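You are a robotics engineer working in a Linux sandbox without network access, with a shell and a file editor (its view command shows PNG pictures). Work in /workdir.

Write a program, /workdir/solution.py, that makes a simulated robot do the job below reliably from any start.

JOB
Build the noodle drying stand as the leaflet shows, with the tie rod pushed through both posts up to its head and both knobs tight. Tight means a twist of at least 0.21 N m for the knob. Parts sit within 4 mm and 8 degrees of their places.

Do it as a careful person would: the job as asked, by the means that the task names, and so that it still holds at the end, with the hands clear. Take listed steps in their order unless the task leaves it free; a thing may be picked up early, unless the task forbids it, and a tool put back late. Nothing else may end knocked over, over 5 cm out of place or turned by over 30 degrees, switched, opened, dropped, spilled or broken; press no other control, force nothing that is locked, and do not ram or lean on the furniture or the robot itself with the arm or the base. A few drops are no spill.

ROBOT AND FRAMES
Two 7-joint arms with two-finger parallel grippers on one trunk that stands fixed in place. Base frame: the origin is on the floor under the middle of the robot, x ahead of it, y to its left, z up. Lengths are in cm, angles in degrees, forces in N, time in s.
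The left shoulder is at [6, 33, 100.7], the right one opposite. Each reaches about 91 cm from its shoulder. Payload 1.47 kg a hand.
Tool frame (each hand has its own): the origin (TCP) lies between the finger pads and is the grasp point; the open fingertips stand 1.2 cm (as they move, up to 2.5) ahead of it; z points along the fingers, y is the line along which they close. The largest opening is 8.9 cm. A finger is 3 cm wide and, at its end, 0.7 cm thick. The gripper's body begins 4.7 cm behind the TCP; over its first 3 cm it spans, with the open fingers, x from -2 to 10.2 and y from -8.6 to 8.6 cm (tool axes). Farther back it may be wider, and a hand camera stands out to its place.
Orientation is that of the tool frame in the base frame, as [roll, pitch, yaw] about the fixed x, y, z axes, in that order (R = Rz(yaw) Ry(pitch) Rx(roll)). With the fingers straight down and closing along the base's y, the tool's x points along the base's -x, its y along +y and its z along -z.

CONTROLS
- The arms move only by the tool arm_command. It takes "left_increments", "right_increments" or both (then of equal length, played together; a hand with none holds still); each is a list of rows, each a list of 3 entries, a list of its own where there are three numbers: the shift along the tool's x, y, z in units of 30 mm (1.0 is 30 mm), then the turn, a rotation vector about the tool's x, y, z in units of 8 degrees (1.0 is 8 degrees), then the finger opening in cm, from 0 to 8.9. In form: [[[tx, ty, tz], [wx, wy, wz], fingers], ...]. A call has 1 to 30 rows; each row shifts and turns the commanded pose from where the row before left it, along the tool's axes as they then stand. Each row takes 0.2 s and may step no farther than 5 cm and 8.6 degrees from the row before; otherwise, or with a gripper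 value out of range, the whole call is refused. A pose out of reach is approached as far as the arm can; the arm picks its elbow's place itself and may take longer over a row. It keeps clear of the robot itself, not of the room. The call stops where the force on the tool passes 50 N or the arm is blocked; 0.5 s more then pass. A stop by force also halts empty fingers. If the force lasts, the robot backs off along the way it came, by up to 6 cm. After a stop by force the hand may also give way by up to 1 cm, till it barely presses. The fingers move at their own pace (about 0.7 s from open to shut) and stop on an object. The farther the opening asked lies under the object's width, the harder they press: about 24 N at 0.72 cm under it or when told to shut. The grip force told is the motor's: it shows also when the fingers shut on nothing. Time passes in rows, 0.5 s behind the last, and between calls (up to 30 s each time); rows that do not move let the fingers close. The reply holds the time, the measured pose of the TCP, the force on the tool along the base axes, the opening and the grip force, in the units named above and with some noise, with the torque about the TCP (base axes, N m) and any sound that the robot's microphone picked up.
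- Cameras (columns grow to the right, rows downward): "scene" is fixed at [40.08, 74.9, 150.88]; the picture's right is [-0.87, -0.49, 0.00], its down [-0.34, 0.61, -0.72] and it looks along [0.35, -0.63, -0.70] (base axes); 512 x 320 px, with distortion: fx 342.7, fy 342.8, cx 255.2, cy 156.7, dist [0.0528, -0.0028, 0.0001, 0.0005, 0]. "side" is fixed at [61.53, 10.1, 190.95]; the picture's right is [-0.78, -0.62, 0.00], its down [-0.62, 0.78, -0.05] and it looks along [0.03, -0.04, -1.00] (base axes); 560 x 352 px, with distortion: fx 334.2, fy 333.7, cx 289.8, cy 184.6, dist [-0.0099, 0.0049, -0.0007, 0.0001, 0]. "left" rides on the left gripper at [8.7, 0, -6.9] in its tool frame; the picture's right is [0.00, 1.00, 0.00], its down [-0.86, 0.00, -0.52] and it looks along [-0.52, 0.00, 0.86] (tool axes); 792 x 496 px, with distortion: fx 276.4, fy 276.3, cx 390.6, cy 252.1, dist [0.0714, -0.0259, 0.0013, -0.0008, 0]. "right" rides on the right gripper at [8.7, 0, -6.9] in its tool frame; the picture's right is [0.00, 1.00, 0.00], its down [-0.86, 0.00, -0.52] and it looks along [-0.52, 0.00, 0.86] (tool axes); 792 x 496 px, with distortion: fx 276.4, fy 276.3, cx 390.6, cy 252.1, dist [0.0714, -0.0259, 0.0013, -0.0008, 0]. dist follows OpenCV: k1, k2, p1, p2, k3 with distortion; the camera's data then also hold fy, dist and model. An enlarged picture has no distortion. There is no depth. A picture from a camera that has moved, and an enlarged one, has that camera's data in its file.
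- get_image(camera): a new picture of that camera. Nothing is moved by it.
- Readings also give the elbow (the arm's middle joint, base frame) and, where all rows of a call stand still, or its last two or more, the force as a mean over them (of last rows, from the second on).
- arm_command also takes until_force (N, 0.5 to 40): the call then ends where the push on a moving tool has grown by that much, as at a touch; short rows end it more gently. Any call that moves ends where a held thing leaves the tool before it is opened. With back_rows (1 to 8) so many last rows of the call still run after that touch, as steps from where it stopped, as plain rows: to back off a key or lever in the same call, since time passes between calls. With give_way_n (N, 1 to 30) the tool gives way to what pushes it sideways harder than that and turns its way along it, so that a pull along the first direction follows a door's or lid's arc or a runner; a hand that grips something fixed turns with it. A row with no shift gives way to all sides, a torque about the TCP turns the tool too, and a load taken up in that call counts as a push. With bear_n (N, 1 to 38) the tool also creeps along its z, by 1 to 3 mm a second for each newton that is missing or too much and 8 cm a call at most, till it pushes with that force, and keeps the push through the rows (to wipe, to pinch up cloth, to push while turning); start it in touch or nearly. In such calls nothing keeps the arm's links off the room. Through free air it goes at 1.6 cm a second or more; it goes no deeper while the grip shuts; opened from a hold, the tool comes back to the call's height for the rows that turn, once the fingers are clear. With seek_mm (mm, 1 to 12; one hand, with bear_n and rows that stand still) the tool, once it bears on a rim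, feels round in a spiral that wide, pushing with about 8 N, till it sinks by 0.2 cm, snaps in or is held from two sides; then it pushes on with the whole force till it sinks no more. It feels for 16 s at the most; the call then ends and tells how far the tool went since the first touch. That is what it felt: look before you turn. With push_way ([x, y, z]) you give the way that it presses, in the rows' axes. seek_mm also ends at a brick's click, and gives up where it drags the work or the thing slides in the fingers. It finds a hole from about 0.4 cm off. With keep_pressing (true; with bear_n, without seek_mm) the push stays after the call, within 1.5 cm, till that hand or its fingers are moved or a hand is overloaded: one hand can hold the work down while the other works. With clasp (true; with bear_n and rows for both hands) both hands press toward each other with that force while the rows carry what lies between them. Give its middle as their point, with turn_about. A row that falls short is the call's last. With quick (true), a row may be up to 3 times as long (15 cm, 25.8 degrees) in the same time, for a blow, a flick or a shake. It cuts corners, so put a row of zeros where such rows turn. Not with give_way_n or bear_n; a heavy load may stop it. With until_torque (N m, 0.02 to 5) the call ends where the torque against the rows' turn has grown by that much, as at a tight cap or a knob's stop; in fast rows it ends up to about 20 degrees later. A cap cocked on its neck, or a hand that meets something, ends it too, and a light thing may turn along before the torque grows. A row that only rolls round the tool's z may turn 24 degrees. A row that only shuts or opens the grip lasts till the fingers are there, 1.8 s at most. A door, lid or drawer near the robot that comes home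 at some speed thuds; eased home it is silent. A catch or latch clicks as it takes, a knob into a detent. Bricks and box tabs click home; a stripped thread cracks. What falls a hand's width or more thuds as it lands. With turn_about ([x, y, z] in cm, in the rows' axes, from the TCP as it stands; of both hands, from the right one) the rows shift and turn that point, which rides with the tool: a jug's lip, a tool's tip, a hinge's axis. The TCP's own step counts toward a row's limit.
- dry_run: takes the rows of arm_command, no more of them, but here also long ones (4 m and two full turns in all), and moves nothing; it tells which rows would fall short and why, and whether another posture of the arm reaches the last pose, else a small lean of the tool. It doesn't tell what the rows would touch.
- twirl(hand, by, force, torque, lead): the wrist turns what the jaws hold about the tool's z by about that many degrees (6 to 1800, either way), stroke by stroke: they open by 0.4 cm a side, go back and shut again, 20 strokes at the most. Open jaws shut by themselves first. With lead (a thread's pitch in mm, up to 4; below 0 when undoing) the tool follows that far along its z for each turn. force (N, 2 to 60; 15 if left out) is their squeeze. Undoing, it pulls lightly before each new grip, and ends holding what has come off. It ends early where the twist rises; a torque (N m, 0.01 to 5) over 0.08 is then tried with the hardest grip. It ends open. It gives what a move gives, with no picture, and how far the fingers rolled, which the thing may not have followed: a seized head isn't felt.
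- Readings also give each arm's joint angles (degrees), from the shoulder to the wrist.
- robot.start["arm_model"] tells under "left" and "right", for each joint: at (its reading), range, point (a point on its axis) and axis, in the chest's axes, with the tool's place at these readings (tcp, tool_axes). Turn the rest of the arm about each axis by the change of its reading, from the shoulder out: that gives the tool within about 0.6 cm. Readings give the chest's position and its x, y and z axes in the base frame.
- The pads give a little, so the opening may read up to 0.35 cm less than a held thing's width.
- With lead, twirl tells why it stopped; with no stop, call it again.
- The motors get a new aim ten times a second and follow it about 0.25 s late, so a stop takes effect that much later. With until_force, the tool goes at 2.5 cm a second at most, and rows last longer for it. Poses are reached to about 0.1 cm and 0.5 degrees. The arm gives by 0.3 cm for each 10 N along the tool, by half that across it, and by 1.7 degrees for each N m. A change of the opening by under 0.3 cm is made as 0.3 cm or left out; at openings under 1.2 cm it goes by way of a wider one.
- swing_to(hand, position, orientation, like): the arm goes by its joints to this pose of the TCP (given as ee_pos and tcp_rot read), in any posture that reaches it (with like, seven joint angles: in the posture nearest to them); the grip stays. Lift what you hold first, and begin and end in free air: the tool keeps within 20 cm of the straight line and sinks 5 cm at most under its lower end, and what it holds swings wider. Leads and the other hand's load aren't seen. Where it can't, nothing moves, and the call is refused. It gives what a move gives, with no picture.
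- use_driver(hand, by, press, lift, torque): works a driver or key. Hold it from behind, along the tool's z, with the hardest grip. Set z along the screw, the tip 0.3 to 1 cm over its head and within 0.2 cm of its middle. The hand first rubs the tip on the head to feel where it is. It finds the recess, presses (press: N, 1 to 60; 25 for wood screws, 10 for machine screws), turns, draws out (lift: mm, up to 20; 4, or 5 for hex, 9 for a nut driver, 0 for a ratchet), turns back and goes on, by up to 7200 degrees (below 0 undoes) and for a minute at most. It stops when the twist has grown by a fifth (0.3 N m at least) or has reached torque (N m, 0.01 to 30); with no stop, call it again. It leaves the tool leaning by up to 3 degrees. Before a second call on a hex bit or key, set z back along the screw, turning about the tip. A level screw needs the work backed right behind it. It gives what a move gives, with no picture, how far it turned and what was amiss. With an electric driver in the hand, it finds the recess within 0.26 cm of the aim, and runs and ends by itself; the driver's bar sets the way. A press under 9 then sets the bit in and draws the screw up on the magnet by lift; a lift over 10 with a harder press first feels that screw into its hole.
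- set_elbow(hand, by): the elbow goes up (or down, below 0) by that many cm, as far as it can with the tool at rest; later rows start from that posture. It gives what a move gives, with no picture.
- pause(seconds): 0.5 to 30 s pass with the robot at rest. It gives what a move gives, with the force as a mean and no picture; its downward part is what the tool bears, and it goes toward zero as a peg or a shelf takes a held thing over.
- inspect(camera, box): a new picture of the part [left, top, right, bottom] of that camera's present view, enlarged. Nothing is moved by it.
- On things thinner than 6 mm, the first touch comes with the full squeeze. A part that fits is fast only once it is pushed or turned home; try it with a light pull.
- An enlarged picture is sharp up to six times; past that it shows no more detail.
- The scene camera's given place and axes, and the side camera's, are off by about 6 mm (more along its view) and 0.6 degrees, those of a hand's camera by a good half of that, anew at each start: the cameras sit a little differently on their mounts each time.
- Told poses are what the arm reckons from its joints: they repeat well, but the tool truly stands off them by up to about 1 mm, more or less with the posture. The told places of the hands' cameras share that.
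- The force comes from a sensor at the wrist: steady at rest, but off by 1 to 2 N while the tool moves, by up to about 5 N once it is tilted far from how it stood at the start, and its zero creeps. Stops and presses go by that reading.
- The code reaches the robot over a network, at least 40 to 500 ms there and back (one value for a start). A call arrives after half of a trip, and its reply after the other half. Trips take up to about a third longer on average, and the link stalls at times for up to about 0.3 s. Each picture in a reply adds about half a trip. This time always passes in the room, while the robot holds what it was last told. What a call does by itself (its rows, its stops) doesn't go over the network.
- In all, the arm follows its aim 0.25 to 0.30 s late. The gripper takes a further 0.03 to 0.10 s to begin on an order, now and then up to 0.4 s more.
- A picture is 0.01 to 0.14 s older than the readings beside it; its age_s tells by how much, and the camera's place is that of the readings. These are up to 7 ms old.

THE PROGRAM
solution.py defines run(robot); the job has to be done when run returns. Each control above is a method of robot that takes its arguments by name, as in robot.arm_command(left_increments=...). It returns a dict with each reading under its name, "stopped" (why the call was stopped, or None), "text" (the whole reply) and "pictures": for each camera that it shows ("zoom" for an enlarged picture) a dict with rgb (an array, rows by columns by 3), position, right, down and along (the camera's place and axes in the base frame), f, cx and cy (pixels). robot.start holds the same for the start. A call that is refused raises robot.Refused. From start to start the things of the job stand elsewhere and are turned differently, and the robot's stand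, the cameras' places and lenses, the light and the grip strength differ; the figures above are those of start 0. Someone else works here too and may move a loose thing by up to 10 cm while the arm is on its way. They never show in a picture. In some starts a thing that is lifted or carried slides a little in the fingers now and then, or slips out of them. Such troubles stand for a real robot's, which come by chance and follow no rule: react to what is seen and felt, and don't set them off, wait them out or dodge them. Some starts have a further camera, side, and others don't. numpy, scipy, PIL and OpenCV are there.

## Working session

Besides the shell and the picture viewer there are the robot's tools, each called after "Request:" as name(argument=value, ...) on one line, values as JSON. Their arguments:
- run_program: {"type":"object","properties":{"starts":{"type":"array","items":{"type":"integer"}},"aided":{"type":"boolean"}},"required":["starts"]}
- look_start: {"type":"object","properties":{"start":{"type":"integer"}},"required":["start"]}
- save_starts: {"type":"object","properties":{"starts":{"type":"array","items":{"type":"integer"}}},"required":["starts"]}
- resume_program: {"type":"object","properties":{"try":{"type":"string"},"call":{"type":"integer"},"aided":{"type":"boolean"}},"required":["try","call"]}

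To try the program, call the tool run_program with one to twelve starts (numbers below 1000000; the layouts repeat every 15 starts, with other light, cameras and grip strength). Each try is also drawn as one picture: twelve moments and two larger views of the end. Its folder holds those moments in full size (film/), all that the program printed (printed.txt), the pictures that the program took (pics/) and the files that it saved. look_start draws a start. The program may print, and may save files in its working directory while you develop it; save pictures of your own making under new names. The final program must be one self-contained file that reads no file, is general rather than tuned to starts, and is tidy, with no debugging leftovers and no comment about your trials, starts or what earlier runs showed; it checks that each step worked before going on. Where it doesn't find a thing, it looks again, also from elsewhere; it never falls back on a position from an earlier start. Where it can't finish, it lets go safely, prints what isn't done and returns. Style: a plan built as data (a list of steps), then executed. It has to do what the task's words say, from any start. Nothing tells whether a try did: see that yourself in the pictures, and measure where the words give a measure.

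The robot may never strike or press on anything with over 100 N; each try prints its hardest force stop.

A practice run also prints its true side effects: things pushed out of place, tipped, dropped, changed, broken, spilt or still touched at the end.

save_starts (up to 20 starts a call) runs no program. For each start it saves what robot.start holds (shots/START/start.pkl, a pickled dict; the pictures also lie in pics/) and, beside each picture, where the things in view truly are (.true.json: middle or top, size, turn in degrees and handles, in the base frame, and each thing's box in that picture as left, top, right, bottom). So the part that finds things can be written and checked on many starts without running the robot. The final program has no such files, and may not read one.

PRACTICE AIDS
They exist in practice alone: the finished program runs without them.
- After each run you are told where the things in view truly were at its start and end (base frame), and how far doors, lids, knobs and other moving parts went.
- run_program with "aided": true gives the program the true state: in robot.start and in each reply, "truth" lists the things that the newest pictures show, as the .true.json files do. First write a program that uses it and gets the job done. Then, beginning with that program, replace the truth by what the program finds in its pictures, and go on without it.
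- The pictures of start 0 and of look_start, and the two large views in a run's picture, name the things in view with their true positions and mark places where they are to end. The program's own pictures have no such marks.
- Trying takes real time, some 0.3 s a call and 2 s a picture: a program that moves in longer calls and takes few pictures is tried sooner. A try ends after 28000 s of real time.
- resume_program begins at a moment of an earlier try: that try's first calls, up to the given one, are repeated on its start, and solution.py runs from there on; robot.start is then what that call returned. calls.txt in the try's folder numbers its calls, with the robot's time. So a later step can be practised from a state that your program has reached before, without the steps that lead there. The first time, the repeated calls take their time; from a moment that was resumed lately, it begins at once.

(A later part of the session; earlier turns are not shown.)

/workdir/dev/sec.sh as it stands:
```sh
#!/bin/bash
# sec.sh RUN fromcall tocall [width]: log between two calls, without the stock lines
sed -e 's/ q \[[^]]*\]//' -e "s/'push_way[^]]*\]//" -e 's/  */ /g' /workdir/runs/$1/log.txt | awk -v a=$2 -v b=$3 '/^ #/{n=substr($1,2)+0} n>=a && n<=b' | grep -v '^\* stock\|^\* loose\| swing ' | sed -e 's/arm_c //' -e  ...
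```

```bash
cd /workdir; python3 dev/final.py runs/041_start15[1369] runs/041_start16*; dev/sec.sh 041_start150 200 250 220
```

```text
041_start151 post×2 [ 0.07 0.03 -0.01] bar×2 [0.08 0.13 0.02] tie×1 [ 0.08 -0.1 -0.04] rod×6 [0.11 0.26 0.03] pan×1 [ 0.2 -0.01 0.06] knob×2 [0.07 0.03 0.03]
041_start153 post×2 [-0.07 -0.07 -0.01] bar×2 [-0.07 -0.07 0.02] tie×1 [-0.02 -0.1 -0.04] rod×6 [-0.09 0.13 0.03] pan×1 [-0.11 -0.2  0.06] knob×2 [-0.07 -0.07 0.03]
041_start156 post×2 [ 0.03 0.06 -0.01] bar×2 [0.03 0.06 0.02] tie×1 [ 0.04 -0.1  0.06] rod×6 [0.06 0.19 0.03] pan×1 [0.09 0.11 0.06] knob×2 [0.03 0.06 0.03]
041_start159 post×2 [-0.06 -0.08 -0.01] bar×2 [-0.06 -0.08 0.02] tie×1 [-0.05 -0.11 -0.04] rod×6 [ 0.03 -0.18 0.03] pan×1 [ 0.  -0.  0.06] knob×2 [-0.06 -0.08 0.03]
041_start162 post×2 [ 0.12 -0.  -0.01] bar×2 [0.11 0.09 0.02] tie×1 [ 0.06 -0.1 -0.04] rod×6 [0.14 0.16 0.03] pan×1 [0.2 0.02 0.06] knob×2 [ 0.12 -0.01 0.03]
041_start163 post×2 [ 0.08 0.02 -0.01] bar×2 [0.08 0.02 0.02] tie×1 [ 0.1 -0.1 -0.04] rod×6 [0.1 0.06 0.03] pan×1 [ 0.2 -0.  0.06] knob×2 [0.08 0.02 0.03]
041_start164 post×2 [ 0.09 0.06 -0.01] bar×2 [0.09 0.06 0.02] tie×1 [ 0.03 0.  -0.04] rod×6 [0.08 0.1 0.03] pan×1 [0.19 0.11 0.06] knob×2 [0.09 0.06 0.03]
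 #200 397s r [84.64 -28.79 76.9] f [0.2 -0.2 -0.7] tq [0.02 -0.04 0.01] gap 3.48 6 {'until_force': 5} 
 #201 398s r [84.63 -28.75 76.89] f [0.3 -0.3 -0.5] tq [0.03 -0.08 0.02] gap 2.4 1 
 #202 399s r [84.64 -28.7 80.77] f [0. 0.1 -1.6] tq [-0.01 -0.06 -0.02] gap 2.4 2 
 #203 405s r [65.28 9.42 101.63] f [0. 0.1 -1.1] tq [-0.02 -0.01 -0.01] gap 2.4 23 
* board 0.90 293 [-0.12 0.15 0.05 0. 0. 0.06]
* post 0.85 257 [0.01 0.01 -0.03 0.3 0.16 -0.23] | est-true [-0.09 -0.04 0.04] post yaw -87.0 tilt 0
* post on board [0.01 12.99 -1.95 0.3 0.16 -0.23]
* bar 0.55 385 [-0.02 -0.04 0.06 0.26 0.08 -0.44] | est-true [-3.01 -0.19 -0.] notched bar yaw -87.0 tilt 0
 #206 408s r [69.51 15.4 101.75] f [0.2 -0.2 -1.2] tq [0.02 -0.01 0.01] gap 2.4 2 
 #207 409s r [69.49 15.42 100.6] f [-0.3 -0.3 -0.8] tq [0.02 -0.02 0.02] gap 2.4 1 
* board 0.95 305 [-0.01 0.05 0.06 0. 0. -0.02]
* bar 0.60 400 [-0.04 -0.03 -0.01 0.11 0.15 0.1] | est-true [-3.02 -0.23 0.06] notched bar yaw -87.0 tilt 1
* aim error [0.04 -0.08 -0.01 -0.04 -0.27 -0.16]
 #210 412s r [69.41 15.48 100.65] f [-0.1 -0.4 -0.9] tq [0.05 0. 0.03] gap 2.4 1 
 #211 414s r [69.45 15.54 100.17] f [0. -0.1 0.1] tq [0. -0.02 -0.01] gap 2.4 18 {'until_force': 5} ["stopped in row 6 (right hand): F
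* lowered to 3.37 [0.03 0.03 3.37 0.17 -0.57 -0.04]
 #212 415s r [69.42 15.53 100.85] f [0.2 0.2 -1.4] tq [-0.02 -0.01 -0.03] gap 2.4 1 
 #213 416s r [65.46 9.47 101.72] f [-0.2 0.2 -2.] tq [-0.01 -0.09 -0.02] gap 2.4 2 
* board 0.91 290 [0. -0.06 -0.02 0. 0. 0.]
* post 0.86 257 [0.01 0.01 -0.03 0.25 0.16 -0.14] | est-true [-0.09 -0.04 0.08] post yaw -87.0 tilt 0
* post on board [0.01 12.99 -1.95 0.25 0.16 -0.14]
* bar 0.55 378 [0.09 0.01 0.09 -0.13 -0.14 -0.07] | est-true [-3.08 -0.25 0.07] notched bar yaw -87.0 tilt 0
!!!!! trouble at call 215 the bar is not seen where it should be | measure:1130 < measure_load:1350 < sight_post:1537 < lower:1372 < fit_bar:1540 < carry_out:1982
 #216 425s r [80.4 -29. 89.01] f [-0.3 -0.2 -1.4] tq [0.01 -0.05 0.01] gap 2.4 30 
 #217 426s r [84.64 -28.77 80.96] f [-0.3 0.2 -1.3] tq [-0.02 -0.05 -0.04] gap 2.4 4 
 #218 431s r [84.67 -28.77 76.89] f [0. 0.4 -1.] tq [-0.04 -0.07 -0.04] gap 2.4 17 {'until_force': 5} 
 #219 432s r [84.67 -28.78 76.89] f [0. 0.3 -0.6] tq [-0.04 -0.04 -0.04] gap 3.15 1 
 #220 435s r [82.37 -28.97 82.35] f [-0.8 -0.3 -1.] tq [0.03 -0.14 0.01] gap 3.15 12 {'until_force': 8} 
 #221 437s r [82.36 -29.04 107.94] f [-0.2 -0.4 -1.1] tq [0.05 -0.11 0.04] gap 3.15 7 
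 #223 441s l [60.33 25.15 108.1] f [-0.5 0.6 0.2] tq [0.01 -0.06 0.07] gap 0.0 5 
* board 0.97 522 [0.04 -0.05 -0.02 -0. 0. 0.05]
* views board | est-true [-0.09 -0.01 0.11] base board yaw -87.0 tilt 0
* found bar 0.7527118 0.60 False [85.17 -28.8 75.08 -0. 0. 2.7]
* found tie rod 0.709169 0.36 False [95.18 12.67 75.77 0.02 0.02 -84.18]
===== left bar from call 238 t 471
 #240 494s l [60.23 25.23 89.8] f [-0.3 0. -0.9] tq [-0.1 -0.16 0.12] gap 0.0 5 
 #242 500s r [84.91 -36.92 85.29] f [-0.2 0.2 -0.8] tq [-0.02 -0.08 -0.03] gap 3.45 6 
* bar 0.79 343 [3.15 -0.03 -0.03 -0. 0. -0.03] | est-true [-0.08 -0.09 0.06] notched bar yaw -87.0 tilt 0
 #244 503s r [87.68 -28.72 81.15] f [-0.1 0.1 -0.5] tq [-0.01 -0.04 -0.02] gap 3.45 3 
* bar 0.79 674 [0.01 0.01 -0.04 -0. 0. 0.03] | est-true [-0.07 -0.07 0.02] notched bar yaw -87.0 tilt 0
 #246 505s r [87.6 -28.73 79.69] f [0.3 0. -0.2] tq [0. 0.01 -0.01] gap 3.45 1 
 #247 507s r [87.68 -28.69 77.03] f [-0.3 -0.4 -0.2] tq [0.04 -0.03 0.02] gap 3.45 6 {'until_force': 5} 
 #248 508s r [87.69 -28.69 77.04] f [-0.5 -0.4 0.2] tq [0.03 0.11 0.04] gap 2.4 1 
 #249 509s r [87.67 -28.73 80.9] f [-0.1 -0.2 -1.4] tq [0.01 -0.06 0.] gap 2.4 2 
!!!!! trouble at call 249 the right hand has no clear way to [65.5 9.3 102.] | move:960 < sight_post:1536 < lower:1372 < fit_bar:1540 < carry_out:1982
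 #250 511s r [87.66 -28.75 81.08] f [-0.4 -0.3 -1.1] tq [0.02 -0.08 0.] gap 2.4 2 
```

```bash
cd /workdir && dev/sec.sh 041_start162 128 270 220
```

```text
 #128 274s r [68.78 -17.16 86.29] f [0.2 0.5 -1.8] tq [-0.08 0.02 0.] gap 1.19 9 {'until_force': 9} ["stopped in row 6 (right hand): F
* bound at 14.03 (0.5, 0)
 #129 275s r [68.63 -18.23 86.23] f [0.5 3.2 -1.5] tq [0.02 0.03 -0.02] gap 1.19 4 
 #130 278s r [68.78 -16.99 86.2] f [0.8 -1.8 -1.2] tq [-0.02 0.03 -0.04] gap 1.19 10 {'until_force': 9} ["stopped in row 9 (right hand): F
* bound at 14.22 (0.5, 0)
 #131 280s r [68.66 -18.06 86.12] f [0.5 2.5 0.] tq [0.13 0.03 0.01] gap 1.19 4 
 #132 283s r [68.85 -17.02 86.21] f [0.4 -1.7 0.5] tq [0.05 0. -0.02] gap 1.19 9 {'until_force': 11} ["stopped in row 9 (right hand): F
* bound at 14.19 (np.float64(0.0), np.float64(-0.0))
 #133 284s r [68.63 -18.01 86.24] f [-0.2 2.5 -1.1] tq [-0.02 0.06 0.03] gap 1.19 4 
 #134 287s r [68.82 -15.96 86.27] f [0.1 -4.5 -0.9] tq [-0.09 0.03 -0.01] gap 1.19 9 {'until_force': 11} 
 #135 288s r [68.85 -16.07 86.21] f [0.5 -5.2 0.3] tq [-0.2 -0.02 -0.03] gap 1.19 1 
 #136 289s r [68.78 -16.05 86.22] f [1.4 -4.5 -0.7] tq [-0.21 -0.02 -0.08] gap 1.19 1 
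 #137 291s r [68.74 -16.02 86.23] f [0.4 0.4 -0.3] tq [-0.01 0.03 0.01] gap 2.41 1 
 #138 293s r [68.66 -17.53 90.21] f [0.5 0.5 -0.3] tq [-0.02 0.04 0.02] gap 2.41 3 
 #139 294s r [68.67 -17.94 90.28] f [0.5 0.4 -0.2] tq [-0.03 0.05 0.03] gap 2.41 1 
===== tie rod through the left post from call 139 t 294
 #140 296s r [68.59 -17.91 107.98] f [0.4 0.4 -0.5] tq [0. 0.03 0.02] gap 2.81 5 
 #142 301s r [63.19 -3.44 88.3] f [0.8 0.2 -0.3] tq [-0.02 0.04 0.] gap 2.81 5 
* board 0.94 314 [0.22 -0.08 0.07 -0. -0. -0.01]
* tie rod 0.76 120 [0.01 -0.01 -0. -0.14 -0.14 -0.13] | est-true [0.05 0.09 0.01] tie rod yaw -3.0 tilt 97
* tie [1.83 0.59 14.24 2.19 -7.04 0.] hole [3.2 0.97 40.77]
 #145 305s r [66.06 -4.83 87.26] f [0.4 0.2 -0.2] tq [-0.03 0.03 -0.02] gap 2.81 1 
 #146 308s r [68.28 -4.94 86.] f [0.7 0.1 -0.2] tq [-0.03 0.04 -0.01] gap 2.81 6 {'until_force': 5} 
 #147 309s r [68.24 -4.92 85.9] f [0.7 0. -0.2] tq [-0.05 0.03 0.] gap 1.15 1 
 #148 310s r [68.24 -4.92 85.9] f [0.6 -0.1 -0.2] tq [-0.04 0.01 0.] gap 1.15 1 
 #149 312s r [68.32 -4.58 84.99] f [0. 1.1 1.5] tq [-0.02 0.02 -0.03] gap 1.15 5 
 #150 318s r [68.44 4.95 84.63] f [0.7 -5.1 0.2] tq [-0.18 0.02 -0.01] gap 1.15 29 {'until_force': 9} 
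* board 0.96 229 [-0.04 -0.01 0.05 -0. 0. -0.02]
* post 0.87 187 [0.02 -0. -0. 0.04 -0.3 -0.22] | est-true [-0.1 0.05 -0.04] post yaw -90.0 tilt 0
* post on board [0.02 12.98 -1.92 0.04 -0.3 -0.22]
* tie rod 0.96 95 [-0.17 0.02 0.04 0.08 0.58 0.] | est-true [0.1 0.11 0.02] tie rod yaw 0.0 tilt 88
* tip off [0.3 -2.11 -0.87]
 #153 321s r [68.25 5.61 85.15] f [1.3 -5.2 -0.3] tq [-0.17 0.02 0.01] gap 1.15 1 
* board 0.95 213 [0.03 -0.01 -0.02 -0. 0. 0.]
* post 0.90 199 [0.03 -0.01 -0. -0.08 -0.21 -0.23] | est-true [-0.05 0.05 -0.06] post yaw -90.0 tilt 0
* post on board [0.03 12.97 -1.92 -0.08 -0.21 -0.23]
* tie rod 0.96 90 [-0.04 -0.03 -0.04 0. 0.1 -0.] | est-true [0.12 0.06 -0.03] tie rod yaw 0.0 tilt 90
* tip off [0.02 -1.44 -0.07]
 #156 323s r [68.23 6.12 85.16] f [1. -6.1 -0.1] tq [-0.09 0.07 -0.02] gap 1.15 1 
* board 0.97 228 [-0.01 -0. 0.01 -0. 0. -0.02]
* post 0.89 195 [0.02 -0. -0. -0.13 -0.04 -0.01] | est-true [-0.03 0.07 -0.04] post yaw -90.0 tilt 0
* post on board [0.02 12.98 -1.92 -0.13 -0.04 -0.01]
* tie rod 0.85 85 [0.12 -0.59 0.1 -1.29 -0.4 -0.02] | est-true [0.34 0.16 0.05] tie rod yaw 0.0 tilt 90
* tip off [-0.07 -0.86 -0.01]
 #159 326s r [68.31 6.62 85.16] f [0.7 -7. 0.1] tq [-0.18 0.09 -0.12] gap 1.15 1 
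 #160 329s r [68.52 7.64 85.08] f [0.5 -2.3 1.] tq [-0.15 0.03 -0.03] gap 1.15 12 {'until_force': 9} ["stopped in row 12 (right hand): F
* tip depth 0.65
 #161 331s r [68.42 4.34 85.22] f [0.5 4.8 0.1] tq [-0.04 0.09 0.] gap 1.15 9 
 #162 333s r [68.48 3.86 85.12] f [-0.4 7.5 0.5] tq [-0.01 0.04 -0.06] gap 1.15 2 
 #163 334s r [68.56 4.69 84.72] f [1.1 -0.7 1.2] tq [-0.32 0.05 0.06] gap 1.15 6 {'until_force': 9} 
* board 0.97 224 [-0. 0.01 0.01 -0. 0. 0.03]
* post 0.92 197 [0.01 -0.01 0. 0.12 -0.37 -0.15] | est-true [-0.11 0.02 -0.02] post yaw -90.0 tilt 0
* post on board [0.01 12.97 -1.92 0.12 -0.37 -0.15]
* tie rod 0.94 97 [-0.39 0.26 -0.1 0.51 0.92 0.02] | est-true [0.24 0.08 0.13] tie rod yaw -1.0 tilt 88
* tip off [0.57 -2.42 -0.71]
 #166 337s r [68.31 5.12 85.16] f [1. -4.6 0.8] tq [-0.32 0.06 0.] gap 1.15 1 
 #167 338s r [68.29 5.33 85.24] f [1.3 -6.1 0.] tq [-0.26 0.08 0.] gap 1.15 1 
* board 0.95 207 [0. 0.02 -0. -0. 0. -0.01]
* post 0.89 202 [0.03 -0.02 0. 0.02 -0.38 -0.23] | est-true [-0.09 0.05 -0.03] post yaw -90.0 tilt 0
* post on board [0.03 12.96 -1.92 0.02 -0.38 -0.23]
* tie rod 0.96 97 [0.03 -0.02 0.04 -0.03 -0.02 -0.] | est-true [0.25 0.1 0.19] tie rod yaw -1.0 tilt 90
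* tip off [0.16 -1.72 -0.]
 #170 340s r [68.19 5.79 85.19] f [0.9 -9. 0.9] tq [-0.51 0.08 -0.12] gap 1.15 1 
* board 0.96 215 [0.02 -0.03 -0.01 -0. 0. 0.]
* post 0.91 193 [0.02 -0.02 -0. -0.09 -0.2 -0.23] | est-true [-0.05 0.04 -0.04] post yaw -90.0 tilt 0
* post on board [0.02 12.96 -1.92 -0.09 -0.2 -0.23]
* tie rod 0.90 94 [0.2 -0.25 0.02 -0.52 -0.48 -0.02] | est-true [0.32 0.08 0.12] tie rod yaw -1.0 tilt 90
* tip off [-0.03 -1.22 -0.01]
 #173 343s r [68.21 6.66 85.18] f [0.7 -9.4 0.4] tq [-0.5 0.07 -0.14] gap 1.15 1 
 #174 346s r [68.5 7.64 85.08] f [0.4 -2.6 -0.1] tq [-0.19 0.04 -0.06] gap 1.15 12 {'until_force': 9} ["stopped in row 12 (right hand): F
* tip depth 0.59
 #175 349s r [68.36 4.4 85.24] f [0.7 6. 0.5] tq [-0.07 0.07 0.03] gap 1.15 9 
 #176 350s r [68.47 3.76 85.2] f [0.7 7.6 0.6] tq [0. 0.06 0.07] gap 1.15 2 
 #177 352s r [68.39 4.92 84.74] f [0.8 -1.3 1.9] tq [-0.42 0.04 0.03] gap 1.15 7 {'until_force': 9} 
* board 0.96 222 [-0.04 0.04 -0.01 -0. 0. -0.]
* post 0.87 183 [0.01 -0.01 -0. 0.06 -0.35 -0.21] | est-true [-0.04 0.06 -0.05] post yaw -90.0 tilt 0
* post on board [0.01 12.97 -1.92 0.06 -0.35 -0.21]
* tie rod 0.95 93 [-0.26 0.28 -0.04 0.52 0.69 0.03] | est-true [0.15 0.12 0.12] tie rod yaw -1.0 tilt 88
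* tip off [0.41 -2.21 -0.89]
 #180 354s r [68.21 5.18 85.28] f [0.9 -5.8 0.7] tq [-0.4 0.05 -0.04] gap 1.15 1 
 #181 356s r [68.2 5.36 85.23] f [1.4 -8.6 0.4] tq [-0.41 0.05 0.06] gap 1.15 1 
* board 0.95 211 [0.02 0. 0. -0. 0. -0.01]
* post 0.88 200 [0.03 -0.02 0. 0.05 -0.42 -0.29] | est-true [-0.01 0.06 -0.04] post yaw -90.0 tilt 0
* post on board [0.03 12.96 -1.92 0.05 -0.42 -0.29]
* tie rod 0.87 91 [0.22 -0.25 0.06 -0.52 -0.55 -0.02] | est-true [0.42 0.06 -0.01] tie rod yaw -1.0 tilt 90
* tip off [0.07 -1.66 -0.12]
 #184 358s r [68.21 5.82 85.21] f [0.9 -11. 0.4] tq [-0.51 0.04 0.] gap 1.15 1 
* board 0.97 216 [-0.03 -0.04 -0.03 -0. 0. -0.03]
* post 0.90 189 [0.02 -0.01 0. -0.07 -0.24 -0.17] | est-true [-0. 0.05 -0.07] post yaw -90.0 tilt 0
* post on board [0.02 12.97 -1.92 -0.07 -0.24 -0.17]
* tie rod 0.89 91 [-0.33 0.22 -0.03 0.51 0.7 0.02] | est-true [0.25 0.08 0.1] tie rod yaw -2.0 tilt 90
* tip off [0.14 -1.22 -0.15]
 #187 361s r [68.2 6.55 85.29] f [1.3 -13.8 -0.1] tq [-0.53 0.09 -0.05] gap 1.15 1 
 #188 364s r [68.15 8.44 85.11] f [-3.6 -18. 0.3] tq [-0.01 0.16 -0.42] gap 1.15 11 {'until_force': 9} 
* tip depth 1.39
 #189 365s r [68.24 9.41 85.2] f [-4.8 -20.9 1.5] tq [0.25 0.04 -0.42] gap 1.19 4 {'until_force': 9} 
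 #190 366s r [68.25 9.36 85.15] f [-1.7 -16.8 0.1] tq [0.42 0. -0.4] gap 1.19 1 
 #191 367s r [68.24 9.39 85.15] f [-1.9 -16.5 -0.1] tq [0.42 -0.02 -0.41] gap 1.19 1 
 #192 368s r [68.17 9.41 85.17] f [-1.4 -14. 0.2] tq [0.55 -0.01 -0.39] gap 1.19 1 
 #193 371s r [68.03 9.21 85.15] f [0.5 0.5 -0.2] tq [-0.06 0.09 -0.04] gap 2.81 1 
 #194 372s r [62.67 10.48 88.65] f [0.5 0.3 -0.1] tq [-0.05 0.05 -0.04] gap 2.81 3 
 #195 373s r [62.92 9.28 88.32] f [0.5 0.3 0.1] tq [-0.05 0.06 -0.03] gap 2.81 1 
* board 0.24 67 [-0.25 -0.22 -0.02 0. 0. -0.63]
* board 0.94 301 [-1.32 0.74 0.04 -0. 0. -5.79]
* tie rod 0.90 199 [-0. 0. 0. 0. 0.01 0.04] | est-true [0.24 1.98 -0.33] tie rod yaw -3.0 tilt 83
* tie [-0.26 -0.06 28.38 -2.45 6.5 -0.] hole [-2.77 -1.08 26.55]
!!!!! trouble at call 197 the tie rod has missed the left post | thread_tie_rod:1689 < carry_out:1982
 #198 377s r [62.94 9.18 107.9] f [0.7 0.2 -0.2] tq [-0.05 0.04 -0.02] gap 2.81 5 
 #200 382s l [74.21 16.98 79.48] f [-1.1 -1.5 -0.5] tq [0.08 -0.06 0.17] gap 0.0 13 {'until_force': 8} ["stopped in row 3 (left hand): F
 #201 387s l [74.31 16.86 107.91] f [-1.2 -1.6 -0.9] tq [0.08 -0.09 0.19] gap 0.0 16 
* board 0.97 509 [-0.08 0.03 0.03 -0. 0. -0.09]
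* views board | est-true [0.05 0.04 0.03] base board yaw -96.0 tilt 0
* found tie rod 0.69867355 0.29 False [94.81 10.82 75.75 0.08 0.09 -84.9]
===== tie rod through the left post from call 216 t 417
 #217 428s l [41.98 37.97 110.02] f [-0.4 0. 0.] tq [0.01 -0.07 -0.01] gap 0.0 1 
 #219 434s l [74.1 17.02 80.81] f [-1. -0.7 -0.4] tq [0.04 -0.07 0.14] gap 0.0 15 
 #220 437s l [74.08 16.94 79.49] f [-0.9 -1.6 -0.4] tq [0.1 -0.09 0.18] gap 0.0 7 {'until_force': 3} ["stopped in row 7 (left hand): F
 #221 438s l [74.17 16.9 79.49] f [-9.3 0.8 18.5] tq [-0.02 0.08 0.13] gap 0.0 3 {'bear_n': 20, 'keep_pressing': True, } 
 #223 443s r [62.15 8.46 86.28] f [0.6 0.5 0.] tq [-0.07 0.08 -0.06] gap 2.81 6 
* board 0.90 323 [0.12 -0.01 -0.08 -0. -0. 0.11]
* tie rod 0.66 185 [-0.03 0.04 0.01 0.11 0.08 0.09] | est-true [0.22 2.81 -0.75] tie rod yaw -3.0 tilt 83
* tie [0.03 0.18 29.18 -2.48 6.57 -0.] hole [-3. -1.3 25.71]
 #226 447s r [65.08 8.77 84.06] f [0.4 0.4 0.] tq [-0.04 0.06 -0.05] gap 2.81 1 
 #227 450s r [67.25 8.36 82.77] f [0.5 0.4 0.1] tq [-0.06 0.07 -0.05] gap 2.81 6 {'until_force': 5} 
 #228 451s r [67.29 8.43 82.76] f [1.3 0.3 1.4] tq [-0.12 0.07 -0.01] gap 1.15 1 
 #229 454s r [66.23 5.72 84.06] f [2. 19.2 4.1] tq [0.41 -0.02 0.05] gap 1.15 10 
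 #230 455s r [66.9 3.69 83.54] f [1.5 19.3 6.5] tq [0.23 0.03 -0.05] gap 1.15 5 
 #231 457s r [67.13 3.1 84.58] f [0.9 13.9 3.5] tq [-0.18 0.06 -0.05] gap 1.15 4 
 #232 458s r [67.21 3.02 84.78] f [1.1 6.8 2.8] tq [-0.39 0.06 -0.03] gap 1.15 2 
 #233 459s r [67.15 3.18 84.72] f [0.6 0.8 2.6] tq [-0.45 0.06 -0.06] gap 1.15 2 
 #234 461s r [66.96 3.76 84.87] f [0.2 -0.3 0.9] tq [-0.28 0.07 -0.11] gap 1.15 3 {'until_force': 9} 
* board 0.97 221 [-0.07 -0.05 0.05 -0. 0. -0.09]
* post 0.92 174 [-0. 0. -0.02 -0.09 -0.1 0.19] | est-true [-0.03 0.01 -0.05] post yaw -96.0 tilt 0
* post on board [-0. 12.98 -1.94 -0.09 -0.1 0.19]
* tie rod 0.72 104 [-0.05 -0.32 0. -0.42 0.02 -0.02] | est-true [0.72 -0.92 -0.4] tie rod yaw -3.0 tilt 91
* tip off [0.07 -1.45 -0.38]
 #237 464s r [67.09 3.98 85.06] f [0.4 -2.5 0.2] tq [-0.34 0.08 -0.16] gap 1.15 1 
* board 0.97 208 [0.01 -0. -0. -0. 0. 0.02]
* post 0.93 188 [0.01 0. -0.01 -0.15 0.01 0.24] | est-true [0.01 0.02 -0.04] post yaw -96.0 tilt 0
* post on board [0.01 12.98 -1.93 -0.15 0.01 0.24]
* tie rod 0.90 114 [0. -0.22 1.02 -3.08 -2.75 -0.11] | est-true [0.21 0.05 0.07] tie rod yaw -3.0 tilt 92
* tip off [-1.53 -0.29 0.75]
 #240 466s r [67.9 4.03 84.7] f [0.1 -1.8 0.9] tq [-0.31 0.11 -0.1] gap 1.15 1 
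* board 0.98 190 [-0.06 0.03 -0. -0. 0. -0.04]
* post 0.98 154 [0.04 -0. -0.02 -0.17 -0.01 0.32] | est-true [-0.01 0.04 -0.05] post yaw -96.0 tilt 0
* post on board [0.04 12.98 -1.94 -0.17 -0.01 0.32]
* tie rod 0.91 136 [-0.08 0.06 0.05 0.16 0.09 0.02] | est-true [0.11 0.04 0.07] tie rod yaw -6.0 tilt 91
* tip off [-0.09 -0.13 0.17]
 #243 469s r [67.93 4.05 84.66] f [0.1 -1. 1.4] tq [-0.28 0.13 -0.09] gap 1.15 1 
 #244 472s r [68.16 4.76 84.56] f [0.6 -1.9 0.6] tq [-0.06 0.08 0.03] gap 1.15 12 {'until_force': 9} ["stopped in row 10 (right hand): F
* tip depth 0.64
 #245 474s r [67.61 1.3 84.69] f [0.7 4.2 0.4] tq [-0.07 0.09 -0.02] gap 1.15 8 
 #246 475s r [67.66 0.81 84.62] f [0.6 4.7 0.7] tq [-0.11 0.13 -0.08] gap 1.15 2 
 #247 477s r [67.94 1.93 84.24] f [0.2 -3.4 3.5] tq [-0.53 0.13 -0.02] gap 1.15 7 {'until_force': 9} 
* board 0.99 203 [-0.01 0. 0.01 -0. 0. 0.01]
* post 0.95 84 [-0.02 0.05 -0. -0.16 -0.11 0.07] | est-true [-0.1 0. -0.03] post yaw -96.0 tilt 0
* post on board [-0.02 13.03 -1.92 -0.16 -0.11 0.07]
* tie rod 0.93 134 [0.01 0.29 -0.04 0.58 0.17 -0.09] | est-true [0.02 0.11 -0.04] tie rod yaw -6.0 tilt 88
* tip off [0.51 -2.33 -0.72]
 #250 480s r [67.83 2.52 84.56] f [0.7 -5.8 2.7] tq [-0.49 0.14 0.05] gap 1.15 1 
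* board 0.98 173 [0.02 -0.02 -0.01 -0. 0. -0.01]
* post 0.92 94 [-0.02 0.04 0. -0.25 -0.13 0.08] | est-true [-0.08 -0.01 -0.04] post yaw -96.0 tilt 0
* post on board [-0.02 13.02 -1.92 -0.25 -0.13 0.08]
* tie rod 0.90 130 [-0.07 0.06 0.04 0.13 0.18 -0.] | est-true [0.04 0.04 -0.03] tie rod yaw -6.0 tilt 90
* tip off [0.19 -1.68 -0.11]
 #253 482s r [67.77 3.26 84.56] f [0.7 -5.6 2.9] tq [-0.55 0.13 0.04] gap 1.15 1 
* board 0.98 177 [0.02 0.02 0.01 -0. 0. 0.03]
* post 0.98 120 [-0. 0.03 0. -0.33 -0.13 0.15] | est-true [-0.05 0.01 -0.03] post yaw -96.0 tilt 0
* post on board [-0. 13.01 -1.92 -0.33 -0.13 0.15]
* tie rod 0.90 129 [-0.02 0. -0.02 0.22 0.04 0.05] | est-true [0.08 0.06 -0.01] tie rod yaw -6.0 tilt 90
* tip off [-0.01 -0.99 -0.07]
 #256 485s r [67.86 3.88 84.57] f [0.8 -6.4 2.] tq [-0.44 0.16 0.05] gap 1.15 1 
 #257 488s r [68.12 4.86 84.55] f [0.4 -2.3 1.7] tq [-0.19 0.11 -0.01] gap 1.15 12 {'until_force': 9} ["stopped in row 11 (right hand): F
* tip depth 0.71
 #258 490s r [67.6 1.48 84.65] f [1.8 4.8 0.8] tq [-0.13 0.14 0.03] gap 1.15 8 
 #259 491s r [67.56 0.89 84.67] f [1. 5.1 0.3] tq [-0.11 0.09 -0.08] gap 1.15 2 
 #260 493s r [67.88 1.98 84.28] f [-0.4 -2.8 1.7] tq [-0.31 0.16 -0.13] gap 1.15 7 {'until_force': 9} 
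* board 0.98 202 [-0.01 0.01 0.01 -0. 0. 0.02]
* post 0.97 90 [-0.01 0.01 -0. -0.11 -0.15 0.24] | est-true [-0.08 0.05 -0.02] post yaw -96.0 tilt 0
* post on board [-0.01 12.99 -1.92 -0.11 -0.15 0.24]
* tie rod 0.92 133 [0.01 0.08 -0.04 0.21 0.07 -0.02] | est-true [0.03 0.04 -0.01] tie rod yaw -6.0 tilt 89
* tip off [0.38 -2.25 -0.81]
 #263 496s r [67.83 2.47 84.63] f [-0.4 -5.4 0.7] tq [-0.27 0.1 -0.09] gap 1.15 1 
* board 0.98 173 [0. -0.04 -0.04 -0. 0. -0.05]
* post 0.99 108 [0.01 0.02 -0. -0.21 -0.23 0.17] | est-true [-0.07 0.05 -0.05] post yaw -96.0 tilt 0
* post on board [0.01 13. -1.92 -0.21 -0.23 0.17]
* tie rod 0.92 132 [0.08 -0.03 -0.01 -0.15 -0.29 -0.01] | est-true [0.03 0.02 -0.] tie rod yaw -6.0 tilt 90
* tip off [0.09 -1.75 -0.09]
 #266 498s r [67.89 3.1 84.64] f [-0.2 -6.6 0.4] tq [-0.34 0.1 -0.05] gap 1.15 1 
* board 0.98 178 [0. 0. 0.02 -0. 0. 0.01]
* post 0.99 128 [0.01 0.01 0. -0.21 -0.17 0.17] | est-true [-0.05 0.04 -0.03] post yaw -96.0 tilt 0
* post on board [0.01 12.99 -1.92 -0.21 -0.17 0.17]
* tie rod 0.92 132 [-0.08 0.07 0.01 0.21 0.11 0.03] | est-true [0.05 0.06 -0.05] tie rod yaw -6.0 tilt 90
* tip off [0.12 -1.11 -0.06]
 #269 501s r [67.92 3.84 84.64] f [-0.6 -8.3 0.4] tq [-0.36 0.12 -0.11] gap 1.15 1 
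 #270 504s r [68.28 4.7 84.53] f [0.1 -2.7 1.2] tq [-0.17 0.1 0.02] gap 1.15 12 {'until_force': 9} ["stopped in row 12 (right hand): F
* tip depth 0.55
```

```bash
cd /workdir && for r in runs/041_start1*; do echo == $r; grep -E "tip depth|tip off|bound at|^=====.*tie rod|!!!!!" $r/log.txt | sed -e 's/\* //' -e 's/np.float64//g' -e 's/  */ /g' | awk '/left post/{p=1} /up to its head/{p=0} p' | cut -c1-70 | tr '\n' ';' ; echo; done; dev/sec.sh 041_start162 270 300 200
```

```text
== runs/041_start150
===== tie rod through the left post from call 131 t 269;tip off [ 0.35 -1.98 -0.67];tip off [-0.11 -1.16 -0.02];tip off [ 0.04 -0.81 -0.09];tip depth 2.02;
== runs/041_start151
===== tie rod through the left post from call 143 t 300;tip off [-0.02 -2.09 -0.49];tip off [ 0.17 -1.31 -0.17];tip off [ 0.04 -0.81 0.03];tip depth 2.00;
== runs/041_start153
===== tie rod through the left post from call 158 t 314;tip off [ 0. -1.59 -0.56];tip off [ 0.2 -1.01 -0.08];tip off [ 0.01 -0.66 0.02];tip depth 2.05;
== runs/041_start156
===== tie rod through the left post from call 132 t 263;tip off [ 0.7 -2.18 -0.88];tip off [-0.05 -1.33 -0.11];tip off [ 0.07 -0.9 -0.01];tip depth 2.04;
== runs/041_start159
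===== tie rod through the left post from call 133 t 298;tip off [ 0.44 -2.29 -0.59];tip off [-0.02 -1.49 -0.1 ];tip off [-0.01 -0.83 -0.07];tip depth 1.97;
== runs/041_start162
===== tie rod through the left post from call 139 t 294;tip off [ 0.3 -2.11 -0.87];tip off [ 0.02 -1.44 -0.07];tip off [-0.07 -0.86 -0.01];tip depth 0.65;tip off [ 0.57 -2.42 -0.71];tip off [ 0.16 -1.72 -0. ];tip off [-0.03 -1.22 -0.01];tip depth 0.59;tip off [ 0.41 -2.21 -0.89];tip off [ 0.07 -1.66 -0.12];tip off [ 0.14 -1.22 -0.15];tip depth 1.39;!!!!! trouble at call 197 the tie rod has missed the left post | threa;===== tie rod through the left post from call 216 t 417;tip off [ 0.07 -1.45 -0.38];tip off [-1.53 -0.29 0.75];tip off [-0.09 -0.13 0.17];tip depth 0.64;tip off [ 0.51 -2.33 -0.72];tip off [ 0.19 -1.68 -0.11];tip off [-0.01 -0.99 -0.07];tip depth 0.71;tip off [ 0.38 -2.25 -0.81];tip off [ 0.09 -1.75 -0.09];tip off [ 0.12 -1.11 -0.06];tip depth 0.55;tip off [ 0.34 -2.28 -0.82];tip off [-0.03 -1.47 -0.08];tip off [ 0.08 -1.06 -0.04];tip depth 0.63;tip off [ 0.61 -2.24 -0.75];tip off [ 0.19 -1.71 -0.04];tip off [ 0.06 -1.11 0. ];tip depth 1.74;
== runs/041_start163
===== tie rod through the left post from call 136 t 291;tip off [ 0.07 -2.92 -0.6 ];tip off [ 0.29 -1.92 -0.26];tip off [ 0.01 -1.2 -0.03];tip depth 0.49;tip off [ 0.38 -2.17 -0.61];tip off [ 0.08 -1.42 -0.05];tip off [ 0.01 -0.87 -0.04];tip depth 1.63;
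== runs/041_start164
===== tie rod through the left post from call 133 t 273;tip off [-0.03 -2.17 -0.55];tip off [ 0.16 -1.36 -0.18];tip off [ 0.09 -0.94 -0.01];tip depth 1.83;
 #270 504s r [68.28 4.7 84.53] f [0.1 -2.7 1.2] tq [-0.17 0.1 0.02] gap 1.15 12 {'until_force': 9} ["stopped in row 12 (right hand): F
* tip depth 0.55
 #271 506s r [67.73 1.38 84.63] f [0.9 5. 0.6] tq [-0.13 0.09 -0.05] gap 1.15 9 
 #272 508s r [67.74 0.96 84.59] f [0.8 7.1 0.9] tq [-0.08 0.12 -0.1] gap 1.15 2 
 #273 510s r [68.02 1.93 84.17] f [-0.1 -0.4 1.4] tq [-0.25 0.11 -0.05] gap 1.12 6 {'until_force': 9} 
* board 0.99 202 [0.01 0.03 0.02 -0. 0. 0.02]
* post 0.97 90 [-0.01 0. -0. -0.08 -0.21 0.27] | est-true [-0.07 0.04 -0.01] post yaw -96.0 tilt 0
* post on board [-0.01 12.98 -1.92 -0.08 -0.21 0.27]
* tie rod 0.94 134 [-0.13 0.05 0.01 0.17 0.53 -0.02] | est-true [0.04 -0. 0.03] tie rod yaw -6.0 tilt 88
* tip off [0.34 -2.28 -0.82]
 #276 512s r [67.99 2.31 84.55] f [-0.1 -4.8 1.1] tq [-0.31 0.12 -0.08] gap 1.15 1 
 #277 513s r [67.95 2.7 84.58] f [0.2 -5.1 1.4] tq [-0.31 0.15 -0.07] gap 1.15 1 
* board 0.97 174 [-0.02 -0.03 -0.04 -0. 0. -0.02]
* post 0.98 117 [0. 0.01 -0. -0.19 -0.18 0.26] | est-true [-0.07 0.03 -0.05] post yaw -96.0 tilt 0
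* post on board [0. 12.99 -1.92 -0.19 -0.18 0.26]
* tie rod 0.92 133 [-0.07 0.1 0.03 0.07 0.17 -0.05] | est-true [0.06 0.01 -0.02] tie rod yaw -6.0 tilt 90
* tip off [-0.03 -1.47 -0.08]
 #280 516s r [68.03 3.15 84.57] f [-0.4 -6.6 1.3] tq [-0.37 0.12 -0.08] gap 1.15 1 
* board 0.97 170 [0.01 0.03 0. -0. 0. 0.02]
* post 0.99 128 [0.02 0.01 0. -0.23 -0.21 0.26] | est-true [-0.05 0.06 -0.05] post yaw -96.0 tilt 0
* post on board [0.02 12.99 -1.92 -0.23 -0.21 0.26]
* tie rod 0.90 131 [-0.11 0.03 -0.02 0.25 0.29 0.05] | est-true [0.06 0.04 0.] tie rod yaw -6.0 tilt 90
* tip off [0.08 -1.06 -0.04]
 #283 518s r [68.11 3.91 84.58] f [-0.2 -7.6 0.6] tq [-0.32 0.14 -0.04] gap 1.15 1 
 #284 521s r [68.29 4.77 84.54] f [-0.4 -2.4 2.3] tq [-0.08 0.13 0.05] gap 1.15 11 {'until_force': 9} ["stopped in row 10 (right hand): F
* tip depth 0.63
 #285 523s r [67.7 1.48 84.61] f [1.7 5.3 0.] tq [-0.06 0.11 0.] gap 1.12 9 
 #286 524s r [67.74 0.86 84.61] f [0.1 5.9 1.1] tq [-0.16 0.12 -0.17] gap 1.12 2 
 #287 526s r [68.01 1.94 84.22] f [-0.5 -2.6 2.6] tq [-0.38 0.14 -0.08] gap 1.15 7 {'until_force': 9} 
* board 0.99 202 [-0.02 0.01 0.02 -0. 0. 0.01]
* post 0.97 90 [-0.01 0. -0. -0.1 -0.15 0.27] | est-true [-0.1 0.04 -0.03] post yaw -96.0 tilt 0
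* post on board [-0.01 12.98 -1.92 -0.1 -0.15 0.27]
* tie rod 0.92 132 [0.05 -0.01 -0.01 -0.13 -0.05 -0.05] | est-true [0.09 0.01 -0.06] tie rod yaw -6.0 tilt 88
* tip off [0.61 -2.24 -0.75]
 #290 529s r [67.83 2.44 84.54] f [-0.1 -4.9 1.8] tq [-0.38 0.13 -0.08] gap 1.15 1 
* board 0.99 178 [0.02 -0.03 -0.03 -0. 0. -0.06]
* post 0.96 110 [-0.01 0.01 -0. -0.17 -0.18 0.25] | est-true [-0.07 0.03 -0.07] post yaw -96.0 tilt 0
* post on board [-0.01 12.99 -1.92 -0.17 -0.18 0.25]
* tie rod 0.92 131 [0. -0.01 0.01 0.16 -0.01 0.04] | est-true [0.05 0.02 -0.07] tie rod yaw -6.0 tilt 90
* tip off [0.19 -1.71 -0.04]
 #293 531s r [67.8 3.09 84.58] f [-0.1 -6.1 1.7] tq [-0.44 0.13 -0.1] gap 1.15 1 
* board 0.97 181 [-0. 0.01 0.02 -0. 0. 0.04]
* post 0.97 127 [0.01 0. -0. -0.23 -0.14 0.27] | est-true [-0.05 0.04 -0.05] post yaw -96.0 tilt 0
* post on board [0.01 12.98 -1.92 -0.23 -0.14 0.27]
* tie rod 0.90 129 [-0.17 0.08 -0.03 0.23 0.42 0.01] | est-true [0.01 0.05 -0.] tie rod yaw -5.0 tilt 90
* tip off [0.06 -1.11 0.]
 #296 534s r [67.89 3.92 84.55] f [0.2 -6.6 1.6] tq [-0.4 0.14 -0.01] gap 1.15 1 
 #297 537s r [68.16 5.9 84.57] f [-0.3 -9. 1.4] tq [-0.32 0.16 -0.09] gap 1.15 11 {'until_force': 9} 
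* tip depth 1.74
 #298 538s r [68.3 6.37 84.58] f [-0.7 -12.2 2.9] tq [-0.16 0.09 -0.01] gap 1.15 3 {'until_force': 9} 
 #299 539s r [68.18 6.42 84.57] f [0.6 -8.3 2.3] tq [-0.24 0.14 0.01] gap 1.15 1 
 #300 540s r [68.17 6.39 84.57] f [0.5 -5.3 2.] tq [-0.36 0.16 0.03] gap 1.15 1 
```

```bash
cd /workdir && sed -n 1,160p src/20_models.py
```

```text
# ---------------------------------------------------------------- the kit

class Shape:
    """A solid made of boxes (x0, x1, y0, y1, z0, z1) and of cylinders (radius, z0, z1) round z.

    trusted tells which edge points are matched to pictures. A rod's first cylinder is its shaft. spots are dark
    places that tell which way round it lies: the point, its normal, a lighter point, and their least log contrast.
    """

    def __init__(self, boxes=(), cylinders=(), spacing=0.3, shiny=False, trusted=None, rod=False, spots=()):
        b = np.array(boxes, float).reshape(-1, 3, 2)
        self.low, self.high = b.min(2), b.max(2)
        self.cylinders, self.spacing, self.shiny, self.trusted = list(cylinders), spacing, shiny, trusted
        self.rod, self.spots = rod, [np.array(column) for column in zip(*spots)]
        self.bounds = np.vstack([self.low, self.high] + [[(-r, -r, z0), (r, r, z1)] for r, z0, z1 in cylinders])
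        self.creases = self._creases()
        self.points = np.vstack([self.creases[:, :3]] + [
            [[radius * x, radius * y, z] for z in self._steps(z0, z1) for x, y in ((1, 0), (0, 1), (-1, 0), (0, -1))]
            for radius, z0, z1 in self.cylinders])

    def contains(self, P, grow=0.0):
        inside = ((P > self.bounds.min(0) - grow) & (P < self.bounds.max(0) + grow)).all(1)
        if inside.any():
            P = P[inside]
            found = ((P[:, None] > self.low - grow) & (P[:, None] < self.high + grow)).all(2).any(1)
            for radius, z0, z1 in self.cylinders:
                found |= (np.hypot(P[:, 0], P[:, 1]) < radius + grow) & (P[:, 2] > z0 - grow) & (P[:, 2] < z1 + grow)
            inside[inside] = found
        return inside

    def _steps(self, a, b):
        n = max(1, int(abs(b - a) / self.spacing))
        return a + (b - a) * (np.arange(n) + 0.5) / n

    def _creases(self):
        """Rows of point, tangent, the two faces' normals, and 1 for an outer edge or 0 for an inner."""
        rows, axes = [np.zeros((0, 13))], np.eye(3)
        for low, high in zip(self.low, self.high):
            for k, si, sj in np.ndindex(3, 2, 2):
                i, j = (k + 1) % 3, (k + 2) % 3
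                along = self._steps(low[k], high[k])
                P = np.zeros((len(along), 3))
                P[:, k], P[:, i], P[:, j] = along, (low, high)[si][i], (low, high)[sj][j]
                a, b = axes[i] * (2 * si - 1), axes[j] * (2 * sj - 1)
                on_a, on_b, across = (self.contains(P + 0.005 * d) for d in (a - b, b - a, a + b))
                for keep, n1, n2, outer in ((~on_a & ~on_b & ~across, a, b, 1),
                                            (on_b & across & ~on_a, a, -b, 0),
                                            (on_a & across & ~on_b, -a, b, 0)):
                    rows.append(np.c_[P[keep], np.tile(np.r_[axes[k], n1, n2, outer], (keep.sum(), 1))])
        for radius, z0, z1 in self.cylinders:
            t = self._steps(0, 2 * np.pi * radius) / radius
            out, one = np.c_[np.cos(t), np.sin(t), 0 * t], np.ones((len(t), 1))
            for z, face in ((z0, -Z), (z1, Z)):
                if not any(r > radius and a - 0.01 < z < b + 0.01 for r, a, b in self.cylinders):
                    rows.append(np.c_[out * radius + z * Z, np.cross(Z, out), out, one * face, one])
        return np.vstack(rows)

    def outline(self, eye):
        """Points and tangents of the edges that face the eye, and each one's outward direction
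        (zero where the edge is no silhouette)."""
        c = self.creases
        sight = eye - c[:, :3]
        sight /= np.linalg.norm(sight, axis=1, keepdims=True)
        facing = np.sort(np.c_[(sight * c[:, 6:9]).sum(1), (sight * c[:, 9:12]).sum(1)], axis=1)
        outer = c[:, 12] > 0
        rim = outer & (facing[:, 0] <= 0) & (facing[:, 1] > 0)
        keep = (rim | (facing[:, 0] > np.where(outer, 0.2, 0.0))) & (not self.rod)
        rows = [np.c_[c[:, :6], (c[:, 6:9] + c[:, 9:12]) * rim[:, None]][keep]]
        distance = np.hypot(eye[0], eye[1])
        for radius, z0, z1 in self.cylinders:
            for side in (-1, 1) if distance > 1.5 * radius else ():
                t = np.arctan2(eye[1], eye[0]) + side * np.arccos(radius / distance)
                out, z = np.array([np.cos(t), np.sin(t), 0]), self._steps(z0, z1)
                rows.append(np.c_[out * radius + z[:, None] * Z, np.tile(np.r_[Z, out], (len(z), 1))])
        rows = np.vstack(rows)
        if self.trusted:
            rows = rows[self.trusted(rows[:, :3]) & rows[:, 6:].any(1)]
        return rows[:, :3], rows[:, 3:6], rows[:, 6:]

    def hides(self, eye, P, grow):
        """Whether the solid, grown by that much, lies between the eye and each point."""
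        d = P - eye
        d[np.abs(d) < 1e-9] = 1e-9
        t0, t1 = (self.low - grow - eye) / d[:, None], (self.high + grow - eye) / d[:, None]
        enter, leave = np.minimum(t0, t1).max(2), np.maximum(t0, t1).min(2)
        hidden = (np.maximum(enter, 0) < np.minimum(leave, 1)).any(1)
        for radius, z0, z1 in self.cylinders:
            a, b = (d[:, :2] ** 2).sum(1), d[:, :2] @ eye[:2]
            root = np.sqrt(np.maximum(b * b - a * (eye[:2] @ eye[:2] - (radius + grow) ** 2), 0))
            ends = np.sort(np.c_[z0 - grow - eye[2], z1 + grow - eye[2]] / d[:, 2:], axis=1)
            hidden |= (np.maximum((-b - root) / a, ends[:, 0]).clip(0)
                       < np.minimum((-b + root) / a, ends[:, 1]).clip(None, 1))
        return hidden


def mirrored(boxes, axis):
    """The boxes and their mirror images across the plane normal to that axis."""
    sign = np.ones(6)
    sign[2 * axis:2 * axis + 2] = -1
    return list(boxes) + [tuple(sign * b) for b in boxes]


# Board: origin in the middle of its top, y along it.
BOARD_THICK, SOCKET_Y, SOCKET_DEPTH, SOCKET, CLEAT_HIGH = 2.84, 12.98, 1.92, 1.165, 0.58
BOARD = Shape(mirrored([(SOCKET, 7.48, -15.98, 15.98, -2.7, 0), (5.18, 5.73, -2.98, 2.98, 0, CLEAT_HIGH)], 0)
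              + mirrored([(-SOCKET, SOCKET, SOCKET_Y + SOCKET, 15.98, -2.7, 0),
                          (1.02, 3.98, 9.69, 10.23, 0, CLEAT_HIGH), (-3.98, -1.02, 9.69, 10.23, 0, CLEAT_HIGH)], 1)
              + [(-SOCKET, SOCKET, SOCKET - SOCKET_Y, SOCKET_Y - SOCKET, -2.7, 0)], spacing=0.4)

# Pan: origin under the middle of its floor, y along it. Only the straight parts of its rim are matched.
PAN_X, PAN_Y, PAN_HIGH, PAN_WALL = 5.03, 9.52, 2.15, 0.12
PAN = Shape(mirrored([(PAN_X - PAN_WALL, PAN_X, 1.2 - PAN_Y, PAN_Y - 1.2, 0, PAN_HIGH)], 0)
            + mirrored([(1.2 - PAN_X, PAN_X - 1.2, PAN_Y - PAN_WALL, PAN_Y, 0, PAN_HIGH)], 1)
            + [(PAN_WALL - PAN_X, PAN_X - PAN_WALL, PAN_WALL - PAN_Y, PAN_Y - PAN_WALL, 0, PAN_HIGH - 0.3)], shiny=True,
            trusted=lambda P: (P[:, 2] > PAN_HIGH - 0.01) & (np.abs(P[:, :2]) > [PAN_X - 0.01, PAN_Y - 0.01]).any(1))

# Post: origin in the middle of its foot, z toward the stud, y along the cross hole.
POST_HALF, HOLE_Z, HOLE, SHOULDER_Z, TENON_Z, STUD_Z = 1.095, 9.48, 0.675, 18.97, 20.66, 22.37
POST = Shape(mirrored([(HOLE, POST_HALF, -POST_HALF, POST_HALF, HOLE_Z - HOLE, HOLE_Z + HOLE)], 0)
             + [(-0.9, 0.9, -0.9, 0.9, 0, 0.19),
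                (-POST_HALF, POST_HALF, -POST_HALF, POST_HALF, 0.19, HOLE_Z - HOLE),
                (-POST_HALF, POST_HALF, -POST_HALF, POST_HALF, HOLE_Z + HOLE, SHOULDER_Z),
                (-0.595, 0.595, -0.595, 0.595, SHOULDER_Z, TENON_Z)], [(0.28, TENON_Z, STUD_Z)], spacing=0.25,
             spots=[((x, side * POST_HALF, HOLE_Z + z), side * Y, (x, side * POST_HALF, HOLE_Z + 5 * z), 0.2)
                    for side in (-1, 1) for x in (-0.3, 0.3) for z in (-0.3, 0.3)])

# Notched bar: origin in the middle of its underside, x along it.
BAR_LONG, BAR_HALF, BAR_HIGH, NOTCH_FLOOR, MORTISE, NOTCHES = 22.76, 1.195, 1.98, 0.98, 0.64, (3.6, 6.6, 9.6)
BAR = Shape(mirrored([(x0, x1, -BAR_HALF, BAR_HALF, z0, z1) for x0, x1, z0, z1 in (
    (MORTISE, BAR_LONG / 2, 0, NOTCH_FLOOR), (MORTISE, 2.9, NOTCH_FLOOR, BAR_HIGH),
    (4.3, 5.9, NOTCH_FLOOR, 1.75), (4.44, 5.76, 1.75, BAR_HIGH),
    (7.3, 8.9, NOTCH_FLOOR, 1.75), (7.44, 8.76, 1.75, BAR_HIGH),
    (10.3, BAR_LONG / 2, NOTCH_FLOOR, 1.75), (10.44, BAR_LONG / 2, 1.75, BAR_HIGH))], 0)
    + mirrored([(-MORTISE, MORTISE, MORTISE, BAR_HALF, 0, BAR_HIGH)], 1), spacing=0.25)

# Tie rod: origin under its head, z toward the tip.
TIE_LONG, TIE_RADIUS, HEAD_LONG, HEAD_RADIUS = 29.15, 0.595, 2.0, 1.085
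TIE = Shape(cylinders=[(TIE_RADIUS, 0, TIE_LONG - 0.25), (0.42, TIE_LONG - 0.25, TIE_LONG),
                       (HEAD_RADIUS, -HEAD_LONG, 0)], spacing=0.25, shiny=True, rod=True,
            spots=[(HEAD_RADIUS * out - HEAD_LONG / 2 * Z, out, TIE_RADIUS * out + 3 * Z, 0.5)
                   for out in (X, Y, -X, -Y)])
HEAD = Shape(cylinders=[(HEAD_RADIUS, 0.2 - HEAD_LONG, 0), (0.88, -HEAD_LONG, 0.2 - HEAD_LONG)], spacing=0.15,
             shiny=True, trusted=lambda P: P[:, 2] < -0.05)

# Knob: origin in the middle of its underside.
KNOB_HIGH, KNOB_RADIUS, NECK_HIGH = 2.2, 1.48, 0.8
KNOB = Shape(cylinders=[(1.03, 0, NECK_HIGH), (KNOB_RADIUS, NECK_HIGH, 1.97), (1.27, 1.97, KNOB_HIGH)], spacing=0.15)

# Drying rod, without its rounded ends: origin in its middle, z along it.
ROD_LONG, ROD_RADIUS = 31.74, 0.597
ROD = Shape(cylinders=[(ROD_RADIUS, -ROD_LONG / 2, ROD_LONG / 2)], spacing=0.25, rod=True)


def fingertip(gap):
    """How far the fingertips stand ahead of the TCP: they swing on 5.5 cm links."""
    return np.sqrt(5.5 ** 2 - (gap / 2 - 0.9) ** 2) - 3.0


@functools.lru_cache(None)
```

```bash
cd /workdir && cat > solution.py <<'E'
import numpy as np, time
from PIL import Image
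def run(robot):
    time.sleep(0.6)
    for cam in ("right","left","scene"):
        r=robot.get_image(camera=cam)
        Image.fromarray(r["pictures"][cam]["rgb"]).save(f"v_{cam}.png")
        print(cam,[(t['name'],t['centre'],t['yaw'],t['tilt']) for t in r.get('truth',[]) if t['name'] in('post','tie rod')])
    r=robot.inspect(camera="right",box=[270,0,530,200]); Image.fromarray(r["pictures"]["zoom"]["rgb"]).save("v_zoom.png")
E
grep -n "" runs/041_start162/calls.txt | sed -n 255,260p | cut -c1-150
```

```text
255:255 483.4 s get_image
256:256 484.7 s arm_command
257:257 487.7 s arm_command
258:258 490.0 s arm_command
259:259 491.2 s arm_command
260:260 493.4 s arm_command
```

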